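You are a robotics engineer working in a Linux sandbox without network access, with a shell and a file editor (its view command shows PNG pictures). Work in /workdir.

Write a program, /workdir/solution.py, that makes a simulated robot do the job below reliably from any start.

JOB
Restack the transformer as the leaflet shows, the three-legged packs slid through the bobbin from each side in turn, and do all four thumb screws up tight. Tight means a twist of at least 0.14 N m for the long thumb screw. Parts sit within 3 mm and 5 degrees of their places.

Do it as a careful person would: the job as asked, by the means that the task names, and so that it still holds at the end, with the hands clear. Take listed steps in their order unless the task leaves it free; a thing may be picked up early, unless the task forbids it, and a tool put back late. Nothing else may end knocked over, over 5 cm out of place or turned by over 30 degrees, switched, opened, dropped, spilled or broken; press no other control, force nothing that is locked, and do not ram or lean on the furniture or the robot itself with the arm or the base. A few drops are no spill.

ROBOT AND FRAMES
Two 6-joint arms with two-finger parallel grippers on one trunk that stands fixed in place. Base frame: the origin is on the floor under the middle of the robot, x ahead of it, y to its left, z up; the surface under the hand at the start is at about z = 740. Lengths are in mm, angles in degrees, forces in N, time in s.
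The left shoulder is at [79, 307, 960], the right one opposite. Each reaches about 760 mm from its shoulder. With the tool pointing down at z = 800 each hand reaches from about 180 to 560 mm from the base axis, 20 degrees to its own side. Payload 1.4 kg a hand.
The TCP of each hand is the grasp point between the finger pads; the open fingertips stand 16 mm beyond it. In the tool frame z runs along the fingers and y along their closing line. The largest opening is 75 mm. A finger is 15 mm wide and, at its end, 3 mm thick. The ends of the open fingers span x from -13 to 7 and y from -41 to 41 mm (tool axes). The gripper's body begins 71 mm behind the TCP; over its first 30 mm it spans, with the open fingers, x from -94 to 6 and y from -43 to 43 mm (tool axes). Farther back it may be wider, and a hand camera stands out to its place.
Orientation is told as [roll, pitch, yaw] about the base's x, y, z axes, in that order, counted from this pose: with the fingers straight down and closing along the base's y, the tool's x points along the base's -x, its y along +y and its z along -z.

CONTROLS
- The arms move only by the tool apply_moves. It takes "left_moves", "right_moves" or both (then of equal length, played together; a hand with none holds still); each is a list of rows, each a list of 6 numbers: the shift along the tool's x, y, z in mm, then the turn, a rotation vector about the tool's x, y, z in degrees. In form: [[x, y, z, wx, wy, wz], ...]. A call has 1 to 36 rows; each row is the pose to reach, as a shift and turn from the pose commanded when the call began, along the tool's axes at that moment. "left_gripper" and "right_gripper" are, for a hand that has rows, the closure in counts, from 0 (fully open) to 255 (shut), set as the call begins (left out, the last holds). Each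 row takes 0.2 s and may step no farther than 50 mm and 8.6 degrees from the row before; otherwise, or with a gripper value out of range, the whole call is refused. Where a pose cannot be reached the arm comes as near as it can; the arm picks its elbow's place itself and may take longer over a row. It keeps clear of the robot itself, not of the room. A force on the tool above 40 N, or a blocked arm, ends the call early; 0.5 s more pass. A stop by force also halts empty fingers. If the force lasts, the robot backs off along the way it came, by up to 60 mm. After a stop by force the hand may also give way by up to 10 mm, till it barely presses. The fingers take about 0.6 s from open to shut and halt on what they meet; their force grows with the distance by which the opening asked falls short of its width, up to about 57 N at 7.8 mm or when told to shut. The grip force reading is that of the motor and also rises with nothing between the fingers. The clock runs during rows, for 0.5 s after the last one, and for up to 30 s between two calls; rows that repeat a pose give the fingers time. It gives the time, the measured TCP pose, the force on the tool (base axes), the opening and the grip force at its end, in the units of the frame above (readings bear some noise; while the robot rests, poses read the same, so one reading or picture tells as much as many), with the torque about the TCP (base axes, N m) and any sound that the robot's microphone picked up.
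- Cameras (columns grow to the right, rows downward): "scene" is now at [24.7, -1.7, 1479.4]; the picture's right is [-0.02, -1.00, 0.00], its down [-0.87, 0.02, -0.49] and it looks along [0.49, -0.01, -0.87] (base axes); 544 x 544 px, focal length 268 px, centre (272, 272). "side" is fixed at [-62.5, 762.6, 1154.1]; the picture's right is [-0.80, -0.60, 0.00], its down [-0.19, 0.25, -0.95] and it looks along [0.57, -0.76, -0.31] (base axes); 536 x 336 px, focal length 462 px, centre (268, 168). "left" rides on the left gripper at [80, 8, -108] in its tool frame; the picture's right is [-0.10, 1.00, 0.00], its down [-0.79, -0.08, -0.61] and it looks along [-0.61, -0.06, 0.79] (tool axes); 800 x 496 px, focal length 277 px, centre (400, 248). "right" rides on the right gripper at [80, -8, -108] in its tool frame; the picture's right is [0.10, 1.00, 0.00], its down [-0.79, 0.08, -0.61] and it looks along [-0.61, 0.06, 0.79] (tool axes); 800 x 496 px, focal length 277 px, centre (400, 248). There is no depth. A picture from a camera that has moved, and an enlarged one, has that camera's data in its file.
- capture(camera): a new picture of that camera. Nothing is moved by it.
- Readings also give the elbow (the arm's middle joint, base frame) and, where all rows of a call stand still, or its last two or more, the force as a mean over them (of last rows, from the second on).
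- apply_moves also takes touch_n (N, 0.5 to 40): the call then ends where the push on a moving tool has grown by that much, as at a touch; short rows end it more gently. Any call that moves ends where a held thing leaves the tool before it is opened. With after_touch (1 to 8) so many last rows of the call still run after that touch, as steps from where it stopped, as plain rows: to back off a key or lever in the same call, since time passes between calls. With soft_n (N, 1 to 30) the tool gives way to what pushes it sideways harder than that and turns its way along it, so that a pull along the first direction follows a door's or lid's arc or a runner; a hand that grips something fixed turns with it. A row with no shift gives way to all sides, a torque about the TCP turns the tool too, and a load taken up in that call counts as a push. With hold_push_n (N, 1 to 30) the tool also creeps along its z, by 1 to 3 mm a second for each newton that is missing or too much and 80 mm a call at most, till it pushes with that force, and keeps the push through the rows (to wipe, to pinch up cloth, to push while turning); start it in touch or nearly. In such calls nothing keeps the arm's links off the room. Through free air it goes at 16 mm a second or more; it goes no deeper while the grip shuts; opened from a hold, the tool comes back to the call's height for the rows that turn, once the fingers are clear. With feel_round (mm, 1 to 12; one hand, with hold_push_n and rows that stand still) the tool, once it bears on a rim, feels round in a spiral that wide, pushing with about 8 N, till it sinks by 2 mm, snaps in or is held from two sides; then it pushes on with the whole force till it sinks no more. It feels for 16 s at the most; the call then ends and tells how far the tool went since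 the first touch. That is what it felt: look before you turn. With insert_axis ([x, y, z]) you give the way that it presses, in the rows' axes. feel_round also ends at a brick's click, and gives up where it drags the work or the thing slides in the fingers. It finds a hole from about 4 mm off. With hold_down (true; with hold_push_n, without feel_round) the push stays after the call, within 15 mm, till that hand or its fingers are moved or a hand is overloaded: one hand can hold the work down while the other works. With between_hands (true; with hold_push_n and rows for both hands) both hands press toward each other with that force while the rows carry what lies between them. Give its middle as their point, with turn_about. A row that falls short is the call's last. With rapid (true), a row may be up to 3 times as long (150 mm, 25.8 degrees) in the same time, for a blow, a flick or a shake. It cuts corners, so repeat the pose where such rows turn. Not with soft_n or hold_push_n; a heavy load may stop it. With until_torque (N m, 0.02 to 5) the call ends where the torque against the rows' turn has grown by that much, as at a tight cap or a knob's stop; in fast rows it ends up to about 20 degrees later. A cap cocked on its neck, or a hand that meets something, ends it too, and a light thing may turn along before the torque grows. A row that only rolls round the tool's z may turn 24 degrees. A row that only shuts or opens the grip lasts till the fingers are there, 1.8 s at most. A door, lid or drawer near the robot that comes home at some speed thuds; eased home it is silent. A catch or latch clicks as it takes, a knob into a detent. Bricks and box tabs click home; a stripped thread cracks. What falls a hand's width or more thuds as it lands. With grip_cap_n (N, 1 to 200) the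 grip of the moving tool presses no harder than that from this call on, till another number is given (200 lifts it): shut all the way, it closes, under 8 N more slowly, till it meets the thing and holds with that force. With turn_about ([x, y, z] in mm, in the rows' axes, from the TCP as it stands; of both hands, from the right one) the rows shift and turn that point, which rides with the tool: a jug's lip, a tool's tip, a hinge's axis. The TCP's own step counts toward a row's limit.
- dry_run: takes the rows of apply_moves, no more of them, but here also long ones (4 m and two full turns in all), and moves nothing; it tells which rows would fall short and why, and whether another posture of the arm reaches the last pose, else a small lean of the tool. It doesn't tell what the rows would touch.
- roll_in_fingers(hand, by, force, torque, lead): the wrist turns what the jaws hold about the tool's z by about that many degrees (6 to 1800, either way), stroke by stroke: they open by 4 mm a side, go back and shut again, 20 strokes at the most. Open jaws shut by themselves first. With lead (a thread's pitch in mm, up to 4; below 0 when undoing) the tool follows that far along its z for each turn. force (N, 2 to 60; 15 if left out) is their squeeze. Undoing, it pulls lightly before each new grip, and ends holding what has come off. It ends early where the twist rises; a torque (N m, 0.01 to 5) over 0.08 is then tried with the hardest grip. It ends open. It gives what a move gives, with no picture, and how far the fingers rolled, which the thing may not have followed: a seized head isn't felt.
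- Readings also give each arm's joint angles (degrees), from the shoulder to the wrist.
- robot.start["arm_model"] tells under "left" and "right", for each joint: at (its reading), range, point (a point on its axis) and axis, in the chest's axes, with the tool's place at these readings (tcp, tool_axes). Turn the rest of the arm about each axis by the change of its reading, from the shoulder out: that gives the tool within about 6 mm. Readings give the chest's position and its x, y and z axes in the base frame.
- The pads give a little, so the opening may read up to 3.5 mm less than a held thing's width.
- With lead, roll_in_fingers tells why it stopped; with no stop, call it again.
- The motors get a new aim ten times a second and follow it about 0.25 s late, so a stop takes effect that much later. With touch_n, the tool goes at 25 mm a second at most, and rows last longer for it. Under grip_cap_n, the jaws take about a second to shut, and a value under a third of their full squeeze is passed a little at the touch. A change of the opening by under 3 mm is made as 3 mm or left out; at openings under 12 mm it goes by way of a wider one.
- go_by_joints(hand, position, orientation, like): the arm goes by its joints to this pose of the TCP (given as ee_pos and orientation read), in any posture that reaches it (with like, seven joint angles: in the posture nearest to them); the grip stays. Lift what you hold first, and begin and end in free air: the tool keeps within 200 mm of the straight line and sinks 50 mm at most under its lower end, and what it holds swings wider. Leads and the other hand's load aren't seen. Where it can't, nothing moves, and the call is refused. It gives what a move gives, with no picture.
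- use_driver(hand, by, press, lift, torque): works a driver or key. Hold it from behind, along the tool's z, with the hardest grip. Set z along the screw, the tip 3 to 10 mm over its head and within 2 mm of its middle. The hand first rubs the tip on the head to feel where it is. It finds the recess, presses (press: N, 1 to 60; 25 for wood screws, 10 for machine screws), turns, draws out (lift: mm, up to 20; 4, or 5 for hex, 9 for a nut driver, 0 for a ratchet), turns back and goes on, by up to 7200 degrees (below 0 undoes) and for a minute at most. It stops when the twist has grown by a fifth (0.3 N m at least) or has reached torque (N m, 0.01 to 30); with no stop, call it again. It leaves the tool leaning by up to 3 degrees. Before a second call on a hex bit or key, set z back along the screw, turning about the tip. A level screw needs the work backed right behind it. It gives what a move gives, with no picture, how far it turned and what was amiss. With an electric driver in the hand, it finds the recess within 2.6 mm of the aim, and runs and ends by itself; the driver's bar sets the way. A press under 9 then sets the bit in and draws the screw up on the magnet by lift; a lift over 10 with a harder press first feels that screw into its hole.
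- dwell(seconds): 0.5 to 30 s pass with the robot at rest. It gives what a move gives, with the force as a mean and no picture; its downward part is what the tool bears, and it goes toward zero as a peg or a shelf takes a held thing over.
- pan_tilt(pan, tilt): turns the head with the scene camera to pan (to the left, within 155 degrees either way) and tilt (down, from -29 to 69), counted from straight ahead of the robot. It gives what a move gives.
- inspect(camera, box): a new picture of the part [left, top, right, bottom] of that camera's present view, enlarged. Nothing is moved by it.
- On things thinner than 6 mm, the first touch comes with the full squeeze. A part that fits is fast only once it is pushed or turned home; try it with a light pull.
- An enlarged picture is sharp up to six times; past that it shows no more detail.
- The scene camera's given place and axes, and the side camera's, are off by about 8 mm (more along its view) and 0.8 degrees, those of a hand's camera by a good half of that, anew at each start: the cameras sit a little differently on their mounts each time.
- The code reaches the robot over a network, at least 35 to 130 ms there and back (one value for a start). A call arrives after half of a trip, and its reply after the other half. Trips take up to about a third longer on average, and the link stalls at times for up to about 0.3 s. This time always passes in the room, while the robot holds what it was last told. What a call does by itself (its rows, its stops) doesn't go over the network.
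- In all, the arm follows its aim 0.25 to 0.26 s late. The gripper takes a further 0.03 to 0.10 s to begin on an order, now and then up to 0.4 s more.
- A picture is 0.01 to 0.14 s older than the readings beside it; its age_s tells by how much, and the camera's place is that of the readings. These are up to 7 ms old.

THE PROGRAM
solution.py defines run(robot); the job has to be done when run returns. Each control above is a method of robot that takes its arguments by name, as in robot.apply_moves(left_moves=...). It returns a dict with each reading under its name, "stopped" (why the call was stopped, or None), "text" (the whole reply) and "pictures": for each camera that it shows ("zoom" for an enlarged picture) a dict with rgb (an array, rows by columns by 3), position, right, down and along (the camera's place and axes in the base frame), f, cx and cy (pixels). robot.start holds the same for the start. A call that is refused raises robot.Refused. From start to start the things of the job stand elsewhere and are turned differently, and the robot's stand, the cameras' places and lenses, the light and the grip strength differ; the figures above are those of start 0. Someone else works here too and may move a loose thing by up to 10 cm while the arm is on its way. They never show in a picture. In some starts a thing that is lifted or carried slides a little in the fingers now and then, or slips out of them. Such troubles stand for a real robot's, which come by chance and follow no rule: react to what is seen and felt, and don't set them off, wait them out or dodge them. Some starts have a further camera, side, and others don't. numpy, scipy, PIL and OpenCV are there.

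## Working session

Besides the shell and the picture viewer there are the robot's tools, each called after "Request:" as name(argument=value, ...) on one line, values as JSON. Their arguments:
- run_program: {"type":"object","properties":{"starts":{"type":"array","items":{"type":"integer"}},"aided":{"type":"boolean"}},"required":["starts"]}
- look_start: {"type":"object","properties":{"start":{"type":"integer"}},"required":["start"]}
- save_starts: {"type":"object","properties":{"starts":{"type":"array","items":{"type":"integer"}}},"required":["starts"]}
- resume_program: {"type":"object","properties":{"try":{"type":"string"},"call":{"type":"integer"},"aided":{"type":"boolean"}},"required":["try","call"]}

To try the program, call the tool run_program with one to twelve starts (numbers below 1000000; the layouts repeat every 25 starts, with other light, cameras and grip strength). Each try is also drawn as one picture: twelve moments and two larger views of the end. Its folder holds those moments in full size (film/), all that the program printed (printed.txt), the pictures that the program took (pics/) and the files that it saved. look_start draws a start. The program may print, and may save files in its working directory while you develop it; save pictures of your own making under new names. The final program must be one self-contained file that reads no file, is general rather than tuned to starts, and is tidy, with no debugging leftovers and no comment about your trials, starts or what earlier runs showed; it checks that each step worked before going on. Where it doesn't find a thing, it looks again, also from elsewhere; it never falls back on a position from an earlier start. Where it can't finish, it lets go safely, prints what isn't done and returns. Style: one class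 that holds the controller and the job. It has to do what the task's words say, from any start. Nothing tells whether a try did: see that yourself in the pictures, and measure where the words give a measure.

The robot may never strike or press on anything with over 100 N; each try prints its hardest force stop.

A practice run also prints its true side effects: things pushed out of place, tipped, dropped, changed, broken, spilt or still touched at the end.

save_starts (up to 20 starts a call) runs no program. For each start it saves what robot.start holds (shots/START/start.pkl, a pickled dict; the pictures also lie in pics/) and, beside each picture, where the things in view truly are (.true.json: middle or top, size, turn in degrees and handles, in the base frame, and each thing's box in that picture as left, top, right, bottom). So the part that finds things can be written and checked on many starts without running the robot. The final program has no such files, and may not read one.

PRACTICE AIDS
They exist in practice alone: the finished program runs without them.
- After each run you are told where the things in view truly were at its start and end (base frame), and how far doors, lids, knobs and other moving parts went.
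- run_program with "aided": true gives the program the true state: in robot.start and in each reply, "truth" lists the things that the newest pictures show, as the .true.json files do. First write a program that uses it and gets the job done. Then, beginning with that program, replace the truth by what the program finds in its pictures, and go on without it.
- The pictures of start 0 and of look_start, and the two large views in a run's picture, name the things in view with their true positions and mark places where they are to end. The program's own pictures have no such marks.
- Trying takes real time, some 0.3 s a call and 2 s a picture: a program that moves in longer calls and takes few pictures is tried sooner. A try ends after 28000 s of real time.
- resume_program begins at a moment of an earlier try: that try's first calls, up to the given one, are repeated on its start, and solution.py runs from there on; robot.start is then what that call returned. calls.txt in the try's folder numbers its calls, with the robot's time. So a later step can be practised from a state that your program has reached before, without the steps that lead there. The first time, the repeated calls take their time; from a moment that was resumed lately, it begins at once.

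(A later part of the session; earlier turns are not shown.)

```bash
cd /workdir && ls -la . src exp | head -100
```

```text
.:
total 120
drwxr-xr-x  9 agent agent  4096 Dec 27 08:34 .
drwxr-xr-x 22 root  root   4096 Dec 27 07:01 ..
-rw-r--r--  1 agent agent  3742 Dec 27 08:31 dev.py
drwxr-xr-x  2 agent agent  4096 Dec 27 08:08 exp
-rw-r--r--  1 agent agent   525 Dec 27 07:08 mont.py
drwxr-xr-x  2 agent agent  4096 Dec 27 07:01 pics
drwxr-xr-x 26 agent agent  4096 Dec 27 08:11 runs
drwxr-xr-x 14 agent agent  4096 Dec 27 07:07 shots
-rw-r--r--  1 agent agent 28405 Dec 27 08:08 solution.py
drwxr-xr-x  2 agent agent  4096 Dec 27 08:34 src
drwxr-xr-x  3 agent agent  4096 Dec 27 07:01 start0
-rw-r--r--  1 agent agent  1294 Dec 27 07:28 t1.py
-rw-r--r--  1 agent agent   720 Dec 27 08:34 t10.py
-rw-r--r--  1 agent agent   506 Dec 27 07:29 t2.py
-rw-r--r--  1 agent agent   999 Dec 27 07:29 t3.py
-rw-r--r--  1 agent agent  1741 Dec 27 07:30 t4.py
-rw-r--r--  1 agent agent  3457 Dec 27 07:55 t5.py
-rw-r--r--  1 agent agent   382 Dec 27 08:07 t6.py
-rw-r--r--  1 agent agent  2595 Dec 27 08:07 t7.py
-rw-r--r--  1 agent agent   945 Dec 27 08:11 t8.py
-rw-r--r--  1 agent agent  2482 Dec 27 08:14 t9.py
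drwxr-xr-x  2 agent agent  4096 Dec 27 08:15 tmp
-rw-r--r--  1 agent agent   461 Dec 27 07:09 tr.py

exp:
total 32
drwxr-xr-x 2 agent agent 4096 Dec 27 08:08 .
drwxr-xr-x 9 agent agent 4096 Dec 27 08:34 ..
-rw-r--r-- 1 agent agent 3115 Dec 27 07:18 base.py
-rw-r--r-- 1 agent agent 1362 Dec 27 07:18 d1.py
-rw-r--r-- 1 agent agent 1601 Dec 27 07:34 d2.py
-rw-r--r-- 1 agent agent 3397 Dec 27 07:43 d3.py
-rw-r--r-- 1 agent agent 1403 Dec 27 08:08 d4.py
-rw-r--r-- 1 agent agent 1905 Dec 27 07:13 fric.py

src:
total 96
drwxr-xr-x 2 agent agent  4096 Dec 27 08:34 .
drwxr-xr-x 9 agent agent  4096 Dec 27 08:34 ..
-rw-r--r-- 1 agent agent   702 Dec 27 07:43 devtail.py
-rw-r--r-- 1 agent agent 24988 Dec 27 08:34 job.py
-rw-r--r-- 1 agent agent  9437 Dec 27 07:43 job0.py
-rw-r--r-- 1 agent agent  4232 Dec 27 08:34 kin.py
-rw-r--r-- 1 agent agent 12646 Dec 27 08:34 parts.py
-rw-r--r-- 1 agent agent 17730 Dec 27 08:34 vis.py
```

```bash
cd /workdir && cat src/kin.py src/vis.py
```

```text
from functools import lru_cache

import numpy as np
import cv2
from scipy.spatial import ConvexHull
from scipy.spatial.transform import Rotation as Rot

DOWN = np.diag([-1.0, 1.0, -1.0])
SIDE, OTHER = {"left": 1.0, "right": -1.0}, {"left": "right", "right": "left"}
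TABLE_HEIGHT = 740.0
LIMITS = np.array([[-140, 140], [-88, 118], [14, 175], [-88, 88], [2, 178], [-118, 118]], float)


def turn(axis, degrees):
    """Rotation matrix about "x", "y", "z" or a vector."""
    v = np.eye(3)["xyz".index(axis)] if isinstance(axis, str) else unit(axis)
    return cv2.Rodrigues(v * np.radians(degrees))[0]


def unit(v):
    v = np.asarray(v, float)
    return v / np.linalg.norm(v)


def pose(R=None, p=(0, 0, 0)):
    T = np.eye(4)
    if R is not None:
        T[:3, :3] = R
    T[:3, 3] = p
    return T


def inv(T):
    return pose(T[:3, :3].T, -T[:3, :3].T @ T[:3, 3])


def rotvec(R):
    return Rot.from_matrix(R[..., :3, :3]).as_rotvec(degrees=True)


def from_rotvec(w):
    return cv2.Rodrigues(np.radians(np.asarray(w, float)))[0]


def joint_turns(axis, degrees):
    c, s = np.cos(np.radians(degrees)), np.sin(np.radians(degrees))
    i, j = (axis + 1) % 3, (axis + 2) % 3
    R = np.zeros(np.shape(degrees) + (3, 3))
    R[..., axis, axis], R[..., i, i], R[..., j, j], R[..., j, i], R[..., i, j] = 1, c, c, s, -s
    return R


def forward(hand, q, links=False):
    """Tool poses for joint angles (both arms counted as the right one is), or the joints' places."""
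    q = np.moveaxis(np.asarray(q, float), -1, 0)
    R = joint_turns(2, q[0])
    shoulder = np.array([60.0, 300.0 * SIDE[hand], 960.0]) + R @ [20, 0, 0]
    elbow = shoulder + R @ joint_turns(1, q[1]) @ [0, 0, 264]
    forearm = elbow + R @ joint_turns(1, q[1] + q[2] - 90) @ [245, 0, 60]
    R = R @ joint_turns(1, q[1] + q[2] + q[3] - 180)
    wrist = forearm + R @ [0, 0, -74]
    if links:
        return np.array([shoulder, elbow, forearm, wrist])
    R = R @ joint_turns(0, 90 - q[4]) @ joint_turns(2, -q[5]) @ DOWN
    T = np.zeros(R.shape[:-2] + (4, 4))
    T[..., :3, :3], T[..., :3, 3], T[..., 3, 3] = R, wrist + R @ [44, 0, 166.3], 1
    return T


def inverse(hand, T):
    """Joint angles for tool poses; beyond reach the elbow angle falls under its limit."""
    R = T[..., :3, :3]
    w = T[..., :3, 3] - R @ [44, 0, 166.3] - [60, 300 * SIDE[hand], 960]
    q0 = np.degrees(np.arctan2(w[..., 1], w[..., 0]))
    M = joint_turns(2, -q0) @ R @ DOWN
    side = np.arcsin(np.clip(M[..., 1, 2], -1, 1))
    pitch = np.arctan2(M[..., 0, 2], M[..., 2, 2])
    roll = np.arctan2(-M[..., 1, 0], M[..., 1, 1])
    r, z = np.hypot(w[..., 0], w[..., 1]) + 74 * np.sin(pitch) - 20, w[..., 2] + 74 * np.cos(pitch)
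    fore = np.hypot(245, 60)
    c = (r * r + z * z - 264 ** 2 - fore ** 2) / (2 * 264 * fore)
    bend = np.arccos(np.clip(c, -1, 1))
    q1 = np.degrees(np.arctan2(r, z) - np.arctan2(fore * np.sin(bend), 264 + fore * np.cos(bend)))
    q2 = np.degrees(bend + np.arctan2(60, 245)) - 100 * np.maximum(c - 1, 0)
    return np.stack([q0, q1, q2, np.degrees(pitch) + 180 - q1 - q2, 90 + np.degrees(side), np.degrees(roll)], -1)


def reserve(q):
    """Degrees left to the nearest joint limit; a nearly straight elbow counts as near."""
    return np.minimum(np.minimum(q - LIMITS[:, 0], LIMITS[:, 1] - q).min(-1), (q[..., 2] - 24) / 2)


def read_pose(reply, hand):
    R = Rot.from_euler("xyz", reply[hand + "_orientation"], degrees=True).as_matrix() @ DOWN
    return pose(R, reply[hand + "_ee_pos"])


def tool(yaw, pitch=0.0, roll=0.0, p=(0, 0, 0)):
    """A tool pose; a pitch under zero leans the wrist toward the hand camera's side."""
    return pose(turn("z", yaw) @ turn("y", pitch) @ turn("x", roll) @ DOWN, p)


def shifted(T, d):
    return pose(T[:3, :3], T[:3, 3] + d)


def lifted(T, dz):
    return shifted(T, [0, 0, dz])


def between(A, B, share):
    return pose(from_rotvec(share * rotvec(B[:3, :3] @ A[:3, :3].T)) @ A[:3, :3], A[:3, 3] + share * (B[:3, 3] - A[:3, 3]))


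ERROR_SPREAD = np.r_[12, 12, 3, 0.1, 0.1, 0.7, np.tile(np.r_[0.8, 1.2, 1.2, 2.5, 2.5, 2.5, 4, 4, 6, 0.6, 0.6, 0.6, 0.6, 0.6, 0.6, 0.6], 2)]
JOINT_PLAY = np.array([0.13, 0.05, 0.05, 0.1, 0.12, 0.25])
SLACK_LIMIT = np.array([8, 8, 12, 2.5, 2.5, 2.5])


# ---------------------------------------------------------------- shapes
FACES = 16


def move(T, points):
    return np.asarray(points, float) @ T[:3, :3].T + T[:3, 3]


def rect(x0, x1, y0, y1):
    return [(x0, y0), (x1, y0), (x1, y1), (x0, y1)]


def circle(x, y, r, n=12):
    a = np.arange(n) * 2 * np.pi / n
    return np.c_[x + r * np.cos(a), y + r * np.sin(a)]


def solid(points, grow=-0.2):
    """Convex body round the points, as its corners and a fixed number of planes."""
    planes = np.unique(np.round(ConvexHull(points).equations, 5), axis=0)
    planes[:, 3] -= grow
    return np.asarray(points, float), np.resize(planes, (FACES, 4))


def block(outline, z0, z1, grow=-0.2):
    return solid([(x, y, z) for x, y in outline for z in (z0, z1)], grow)


def moved_solids(T, solids):
    return [(move(T, corners), planes @ inv(T)) for corners, planes in solids]


def line(a, b, n1, n2, weight=1.0, gap=2.0):
    """Samples along an edge: point, direction, the two faces' normals, weight."""
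    a, b = np.array(a, float), np.array(b, float)
    n = max(int(np.linalg.norm(b - a) / gap), 1)
    points = a + (b - a) * ((np.arange(n) + 0.5) / n)[:, None]
    return np.c_[points, np.tile(np.r_[unit(b - a), n1, n2, weight], (n, 1))]


def prism(outline, z0, z1, top=1.0, bottom=0.5, upright=0.5, gap=2.0):
    """Edge samples of an upright prism; a clockwise outline makes a hole."""
    P = np.array(outline, float)
    normals = [np.r_[unit([b[1] - a[1], a[0] - b[0]]), 0] for a, b in zip(P, np.roll(P, -1, 0))]
    rows = []
    for i, (a, b) in enumerate(zip(P, np.roll(P, -1, 0))):
        rows += [line([*a, z1], [*b, z1], normals[i], (0, 0, 1), top, gap),
                 line([*a, z0], [*b, z0], normals[i], (0, 0, -1), bottom, gap),
                 line([*a, z0], [*a, z1], normals[i], normals[i - 1], upright, gap)]
    rows = np.vstack(rows)
    return rows[rows[:, 12] > 0]


def ring(x, y, z, r, up=1.0, weight=1.0, n=12):
    """Edge samples of a bore's mouth in a level face."""
    P = circle(0, 0, 1, n)
    face = np.tile([0, 0, up], (n, 1))
    return np.c_[P * r + [x, y], np.full(n, z), -P[:, 1], P[:, 0], np.zeros(n), face, face, np.full(n, weight)]


def moved_edges(T, E):
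    R = T[:3, :3].T
    return np.c_[move(T, E[:, :3]), E[:, 3:6] @ R, E[:, 6:9] @ R, E[:, 9:12] @ R, E[:, 12]]


def rim(z, r, up, weight, n):
    """Edge samples round the end of a cylinder on the z axis."""
    E = ring(0, 0, z, r, up, weight, n)
    E[:, 9:12] = np.c_[E[:, :2] / r, np.zeros(n)]
    return E


def shape(edges, solids, rounds=(), **traits):
    """A model: edges and cylinders (radius, from, to, weight) to be seen, solids and points that take up room."""
    points = np.vstack([corners for corners, _ in solids] + [E[:, :3] for E in edges])
    points = points[np.unique(np.round(points / 2.5), axis=0, return_index=True)[1]]
    return {"edges": np.vstack(edges), "solids": list(solids), "rounds": list(rounds), "points": points, **traits}


def bulk(items):
    """Models at their poses, merged for clearance tests."""
    solids = [s for model, T in items for s in moved_solids(T, model["solids"])]
    return {"points": np.vstack([move(T, model["points"]) for model, T in items]), "planes": np.array([s[1] for s in solids]),
            "low": np.array([s[0].min(0) for s in solids]), "high": np.array([s[0].max(0) for s in solids])}


def gap(points, body, far):
    """A lower bound of the distance from the points to the body's solids, far at the most."""
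    near = ((points[:, None] > body["low"] - far) & (points[:, None] < body["high"] + far)).all(2)
    if not near.any():
        return far
    points, planes = points[near.any(1)], body["planes"][near.any(0)].reshape(-1, 4)
    return min(far, float((points @ planes[:, :3].T + planes[:, 3]).reshape(len(points), -1, FACES).max(2).min()))


def clearance(body, T, world, far=15.0):
    points = move(inv(T), world["points"])
    points = points[((points > body["low"].min(0) - far) & (points < body["high"].max(0) + far)).all(1)]
    return min(gap(points, body, far), gap(move(T, body["points"]), world, far))


def in_line(solids, eye, centre, radius):
    """The solids that may stand between the eye and a ball."""
    kept = []
    for item in solids:
        middle = item[0].mean(0)
        share = np.clip((middle - eye) @ (centre - eye) / ((centre - eye) @ (centre - eye)), 0, 1)
        if np.linalg.norm(eye + share * (centre - eye) - middle) < np.linalg.norm(item[0] - middle, axis=1).max() + radius * share:
            kept.append(item)
    return kept


def hidden(points, eye, solids):
    """Which points lie behind one of the solids, seen from the eye."""
    if not len(solids) or not len(points):
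        return np.zeros(len(points), bool)
    planes = np.concatenate([s[1] for s in solids])
    a = (points @ planes[:, :3].T + planes[:, 3]).reshape(len(points), -1, FACES)
    b = (planes[:, :3] @ eye + planes[:, 3]).reshape(1, -1, FACES) - a
    t = -a / np.where(np.abs(b) < 1e-9, 1e-9, b)
    enter = np.where(b < 0, t, 0).max(2)
    leave = np.where(b >= 0, t, 1).min(2)
    return (enter < leave).any(1)


def seen_edges(model, T, view):
    """The model's edge samples that the view should show, in the model's frame."""
    eye = move(inv(T), view["T"][:3, 3])
    E = [model["edges"]]
    for r, z0, z1, weight in model["rounds"]:
        far = max(np.hypot(eye[0], eye[1]), r + 1)
        for sign in (1, -1):
            a = np.arctan2(eye[1], eye[0]) + sign * np.arccos(r / far)
            x, y = r * np.cos(a), r * np.sin(a)
            E.append(line([x, y, z0], [x, y, z1], unit(eye), unit(eye), weight, 1.2))
    E = np.vstack(E)
    ray = eye - E[:, :3]
    ray /= np.linalg.norm(ray, axis=1)[:, None]
    E = E[np.maximum((ray * E[:, 6:9]).sum(1), (ray * E[:, 9:12]).sum(1)) > 0.08]
    uv, depth = project(view, move(T, E[:, :3]))
    h, w = view["rgb"].shape[:2]
    E = E[(depth > 20) & (uv[:, 0] > 3) & (uv[:, 0] < w - 4) & (uv[:, 1] > 3) & (uv[:, 1] < h - 4)]
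    E = E[~hidden(E[:, :3], eye, model["solids"])]
    return E[~hidden(move(T, E[:, :3]), view["T"][:3, 3], view["cover"])]


# ---------------------------------------------------------------- pictures
def camera_pose(picture):
    U, _, V = np.linalg.svd(np.array([picture["right"], picture["down"], picture["along"]], float).T)
    return pose(U @ V, picture["position"])


def make_view(picture, T, cover=()):
    """A picture with its camera's pose and the solids that stand in its way."""
    rgb = np.ascontiguousarray(picture["rgb"][:, :, :3])
    return {"rgb": rgb, "f": picture["f"], "c": np.array([picture["cx"], picture["cy"]]) - 0.5, "T": T, "cover": list(cover),
            "cast": np.median(tints(rgb[::8, ::8]).reshape(-1, 3), axis=0), "cache": {}}


def tints(rgb):
    """Redness, blueness and brightness, as logarithms."""
    L = np.log(rgb.astype(np.float32) + 2)
    return np.stack([L[..., 0] - L[..., 1], L[..., 2] - L[..., 1], L[..., 1]], -1)


def crop(view, centre, radius, cover=()):
    """The part of the view round a ball, with more solids that may stand in its way."""
    uv, depth = project(view, centre)
    half, size = radius * view["f"] / max(depth, 40), view["rgb"].shape[1::-1]
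    low = np.clip(uv - half, 0, np.subtract(size, 16)).astype(int)
    high = np.clip(uv + half, low + 16, size).astype(int)
    part = dict(view, rgb=view["rgb"][low[1]:high[1], low[0]:high[0]], c=view["c"] - low, cache={})
    part["cover"] = in_line(view["cover"] + list(cover), view["T"][:3, 3], centre, radius)
    return part


def project(view, points):
    P = move(inv(view["T"]), points)
    return view["c"] + view["f"] * P[..., :2] / np.maximum(P[..., 2:], 1e-3), P[..., 2]


def ray_of(view, uv):
    uv = np.asarray(uv, float)
    return np.concatenate([(uv - view["c"]) / view["f"], np.ones_like(uv[..., :1])], -1) @ view["T"][:3, :3].T


def on_level(view, uv, z):
    ray, eye = ray_of(view, uv), view["T"][:3, 3]
    return eye + ray * (z - eye[2]) / ray[..., 2:]


def slopes(image, blur):
    """Colour gradients, relative to the brightness round about."""
    image = cv2.GaussianBlur(image.astype(np.float32), (0, 0), blur)
    level = cv2.GaussianBlur(image.mean(2), (0, 0), 4 * blur)[:, :, None] + 25
    return [cv2.Sobel(image, cv2.CV_32F, dx, 1 - dx) * (blur / 8) / level for dx in (1, 0)]


def sample(image, uv):
    uv = uv.astype(np.float32)
    return cv2.remap(image, uv[..., 0], uv[..., 1], cv2.INTER_LINEAR, borderMode=cv2.BORDER_REPLICATE)


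def strength(g):
    return g / (g + 0.04)


def edge_geometry(view, T, E):
    P = move(T, E[:, :3])
    uv, depth = project(view, P)
    along = project(view, P + 0.1 * E[:, 3:6] @ T[:3, :3].T)[0] - uv
    along /= np.linalg.norm(along, axis=1)[:, None] + 1e-9
    return P, uv, np.c_[-along[:, 1], along[:, 0]], depth


def edge_offsets(view, uv, normal, reach):
    """For each sample, how far along its normal the picture's edge lies (px), and how strong it is."""
    if "slopes" not in view["cache"]:
        view["cache"]["slopes"] = slopes(view["rgb"], 1.0)
    gx, gy = view["cache"]["slopes"]
    steps = np.arange(-int(reach) - 2, int(reach) + 3)
    at = uv[:, None] + steps[None, :, None] * normal[:, None]
    along = (normal[:, ::-1] * [1, -1])[:, None]
    across = sum(sample(gx, at + k * along) * normal[:, 0, None, None] + sample(gy, at + k * along) * normal[:, 1, None, None]
                 for k in (-1.5, 0, 1.5)) / 3
    g = np.linalg.norm(across, axis=2)
    peak = (g[:, 1:-1] >= g[:, :-2]) & (g[:, 1:-1] > g[:, 2:])
    merit = peak * strength(g[:, 1:-1]) * np.exp(-0.5 * (steps[1:-1] / (0.7 * reach + 0.5)) ** 2)
    k, i = merit.argmax(1) + 1, np.arange(len(uv))
    a, b, c = g[i, k - 1], g[i, k], g[i, k + 1]
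    offset = steps[k] + np.clip(0.5 * (a - c) / np.minimum(a - 2 * b + c, -1e-6), -0.5, 0.5)
    return offset, np.where(peak.any(1), np.clip((b - 0.006) / (b + 0.02), 0, 1), 0)


def twist(T, T0):
    """Shift (mm) and turn (degrees) from T0 to T, in the outer axes."""
    return np.r_[T[:3, 3] - T0[:3, 3], rotvec(T[:3, :3] @ T0[:3, :3].T)]


def twisted(T, d):
    return pose(from_rotvec(d[3:]) @ T[:3, :3], T[:3, 3] + d[:3])


def refine(model, T, views, spread, prior=None, reaches=(1.6, 1.0, 0.6, 0.4, 0.3)):
    """Fits the model's pose to the pictures' edges; spread is the prior's 6 deviations or its information matrix."""
    prior = T if prior is None else prior
    spread = np.asarray(spread, float)
    known = spread if spread.ndim == 2 else np.diag(1 / spread ** 2)
    info, match, count = known, 0.0, 0
    for step, reach in enumerate(reaches):
        if step in (0, 2):
            visible = [seen_edges(model, T, view) for view in views]
        rows = []
        for view, E in zip(views, visible):
            if not len(E):
                continue
            P, uv, normal, depth = edge_geometry(view, T, E)
            scale = view["f"] / depth
            span = max(reach * np.median(scale), 1.5)
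            offset, firm = edge_offsets(view, uv, normal, span)
            lateral = np.c_[normal, -((uv - view["c"]) * normal).sum(1) / view["f"]] @ view["T"][:3, :3].T
            J = np.c_[lateral, np.radians(np.cross(P - T[:3, 3], lateral))]
            rows.append(np.c_[J, offset / scale, firm, E[:, 12], np.maximum(0.4 * reach, 0.6 / scale)])
        if not rows:
            break
        rows = np.vstack(rows)
        J, miss, firm, weight, soft = rows[:, :6], rows[:, 6], rows[:, 7], rows[:, 8], rows[:, 9]
        d = np.zeros(6)
        for _ in range(4):
            near = 1 / (1 + ((miss - J @ d) / soft) ** 2) ** 2
            w = near * firm * weight / (2.5 * soft) ** 2
            info = known + J.T @ (J * w[:, None])
            d = np.linalg.solve(info, J.T @ (w * miss) - known @ twist(T, prior))
        T = twisted(T, d)
        match, count = float((np.sqrt(near) * firm * weight).sum() / weight.sum()), len(rows)
    return {"T": T, "match": match, "count": count, "info": info}


def coarse_maps(view, scale):
    """The picture shrunk, as edge strengths in eight directions."""
    key = ("coarse", scale)
    if key not in view["cache"]:
        small = cv2.resize(view["rgb"], None, fx=scale, fy=scale, interpolation=cv2.INTER_AREA)
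        gx, gy = slopes(small, 0.7)
        maps = []
        for a in np.arange(8) * np.pi / 8:
            across = np.linalg.norm(gx * np.float32(np.cos(a)) + gy * np.float32(np.sin(a)), axis=2)
            along = np.linalg.norm(gy * np.float32(np.cos(a)) - gx * np.float32(np.sin(a)), axis=2)
            maps.append(cv2.GaussianBlur(strength(np.maximum(across - 0.8 * along, 0)), (0, 0), 0.7))
        view["cache"][key] = maps
    return view["cache"][key]


def shifted_sum(maps, which, uv, weight, radius):
    """Weighted sum of map values at the points, for every shift within the radius."""
    h, w = maps[0].shape
    total = np.zeros((2 * radius + 1, 2 * radius + 1), np.float32)
    for k, (u, v), gain in zip(which, np.round(uv).astype(int).tolist(), weight.tolist()):
        u0, u1, v0, v1 = max(u - radius, 0), min(u + radius + 1, w), max(v - radius, 0), min(v + radius + 1, h)
        if u1 > u0 and v1 > v0:
            total[v0 - v + radius:v1 - v + radius, u0 - u + radius:u1 - u + radius] += gain * maps[k][v0:v1, u0:u1]
    return total


def outline_mask(view, solids, scale=1.0):
    h, w = view["rgb"].shape[:2]
    mask = np.zeros((int(round(h * scale)), int(round(w * scale))), np.uint8)
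    for corners, _ in solids:
        uv, depth = project(view, corners)
        if depth.min() > 5:
            cv2.fillConvexPoly(mask, cv2.convexHull(np.round(((uv + 0.5) * scale - 0.5) * 8).astype(np.int32)), 1, shift=3)
    return mask


def scale_for(view, point, grain):
    """The shrinking that leaves about grain mm a pixel at the point, and the pixels a mm that remain."""
    per_mm = view["f"] / max(project(view, point)[1], 40)
    scale = float(min(1.0, 2 ** (np.round(2 * np.log2(1 / (grain * per_mm))) / 2)))
    return scale, per_mm * scale


def colour_map(view, colour, scale):
    """How much each pixel looks like the colour, from 0 to 1, compared with the wood."""
    if (colour, scale) not in view["cache"]:
        small = cv2.GaussianBlur(cv2.resize(view["rgb"], None, fx=scale, fy=scale, interpolation=cv2.INTER_AREA), (0, 0), 0.8)
        red, blue, light = np.moveaxis(tints(small) - view["cast"], -1, 0)
        plain = np.clip((0.17 - red + blue) / 0.1, 0, 1)
        grey, dark = (blue - red - 0.08) / 0.16, (-light - 0.45) / 0.45
        maps = {"blue": (blue - red - 0.5) / 0.25, "brass": (-blue - 0.12) / 0.15 * np.clip((0.28 - red) / 0.1, 0, 1),
                "coil": (red - blue - 0.35) / 0.2, "steel": np.maximum(grey, dark * plain) * (blue - red < 0.75)}
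        view["cache"][colour, scale] = np.clip(maps[colour], 0, 1).astype(np.float32)
    return view["cache"][colour, scale]


def colour_score(model, T, view, scale, radius):
    """How well the model's colour fills its outline and ends there, for every shift within the radius."""
    corners, free = move(T, model["painted"]), 1 - outline_mask(view, view["cover"], scale)
    inside = outline_mask(view, [(c, None) for c in corners], scale)
    border = cv2.dilate(inside, np.ones((9, 9), np.uint8)) - cv2.dilate(inside, np.ones((3, 3), np.uint8))
    score = 0
    for mask, gain in ((inside * free, 1.0), (border * free, -0.6)):
        uv = np.argwhere(mask)[:, ::-1]
        uv = uv[::len(uv) // 60 + 1]
        score = score + shifted_sum([colour_map(view, model["colour"], scale)], [0] * len(uv), uv, np.full(len(uv), gain / (len(uv) + 3)), radius)
    return score


def search(model, guesses, view, radius, level=False, grain=0.6, keep=3):
    """Slides each guessed pose over the picture, by up to radius mm; gives the best poses."""
    scale, per_mm = scale_for(view, guesses[0][:3, 3], grain)
    maps, r = coarse_maps(view, scale), int(radius * per_mm) + 1
    grid = np.arange(-r, r + 1) / r
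    cost = 0.04 * (grid[:, None] ** 2 + grid[None, :] ** 2)
    found = []
    for T in guesses:
        E = seen_edges(model, T, view)
        if len(E) < 12:
            continue
        E = E[::len(E) // 200 + 1]
        _, uv, normal, _ = edge_geometry(view, T, E)
        which = np.round(np.arctan2(normal[:, 1], normal[:, 0]) * 8 / np.pi).astype(int) % 8
        score = shifted_sum(maps, which, (uv + 0.5) * scale - 0.5, E[:, 12] / (E[:, 12].sum() + 10), r) - cost
        if level and "colour" in model:
            score = score + 0.3 * colour_score(model, T, view, scale, r)
        for _ in range(2):
            v, u = np.unravel_index(score.argmax(), score.shape)
            centre, depth = project(view, T[:3, 3])
            at = centre + np.array([u - r, v - r]) / scale
            p = on_level(view, at, T[2, 3]) if level else view["T"][:3, 3] + ray_of(view, at) * depth
            found.append((float(score[v, u]), pose(T[:3, :3], p)))
            score[max(v - 3, 0):v + 4, max(u - 3, 0):u + 4] = -1
    return [T for _, T in sorted(found, key=lambda item: -item[0])[:keep]]


def blobs(view, colour, size, point, known=()):
    """Pixels where patches of the colour, about size mm across, are densest, the densest first."""
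    scale, per_mm = scale_for(view, point, 1.5)
    image = colour_map(view, colour, scale) * (1 - outline_mask(view, view["cover"] + list(known), scale))
    sigma = 0.3 * size * per_mm
    image = cv2.GaussianBlur(image, (0, 0), sigma) - 0.7 * cv2.GaussianBlur(image, (0, 0), 2.5 * sigma)
    peaks = np.argwhere((image >= cv2.dilate(image, np.ones((int(2 * sigma) | 1,) * 2, np.uint8))) & (image > 0.08))
    peaks = peaks[np.argsort(-image[tuple(peaks.T)])]
    return (peaks[:, ::-1] + 0.5) / scale - 0.5
```

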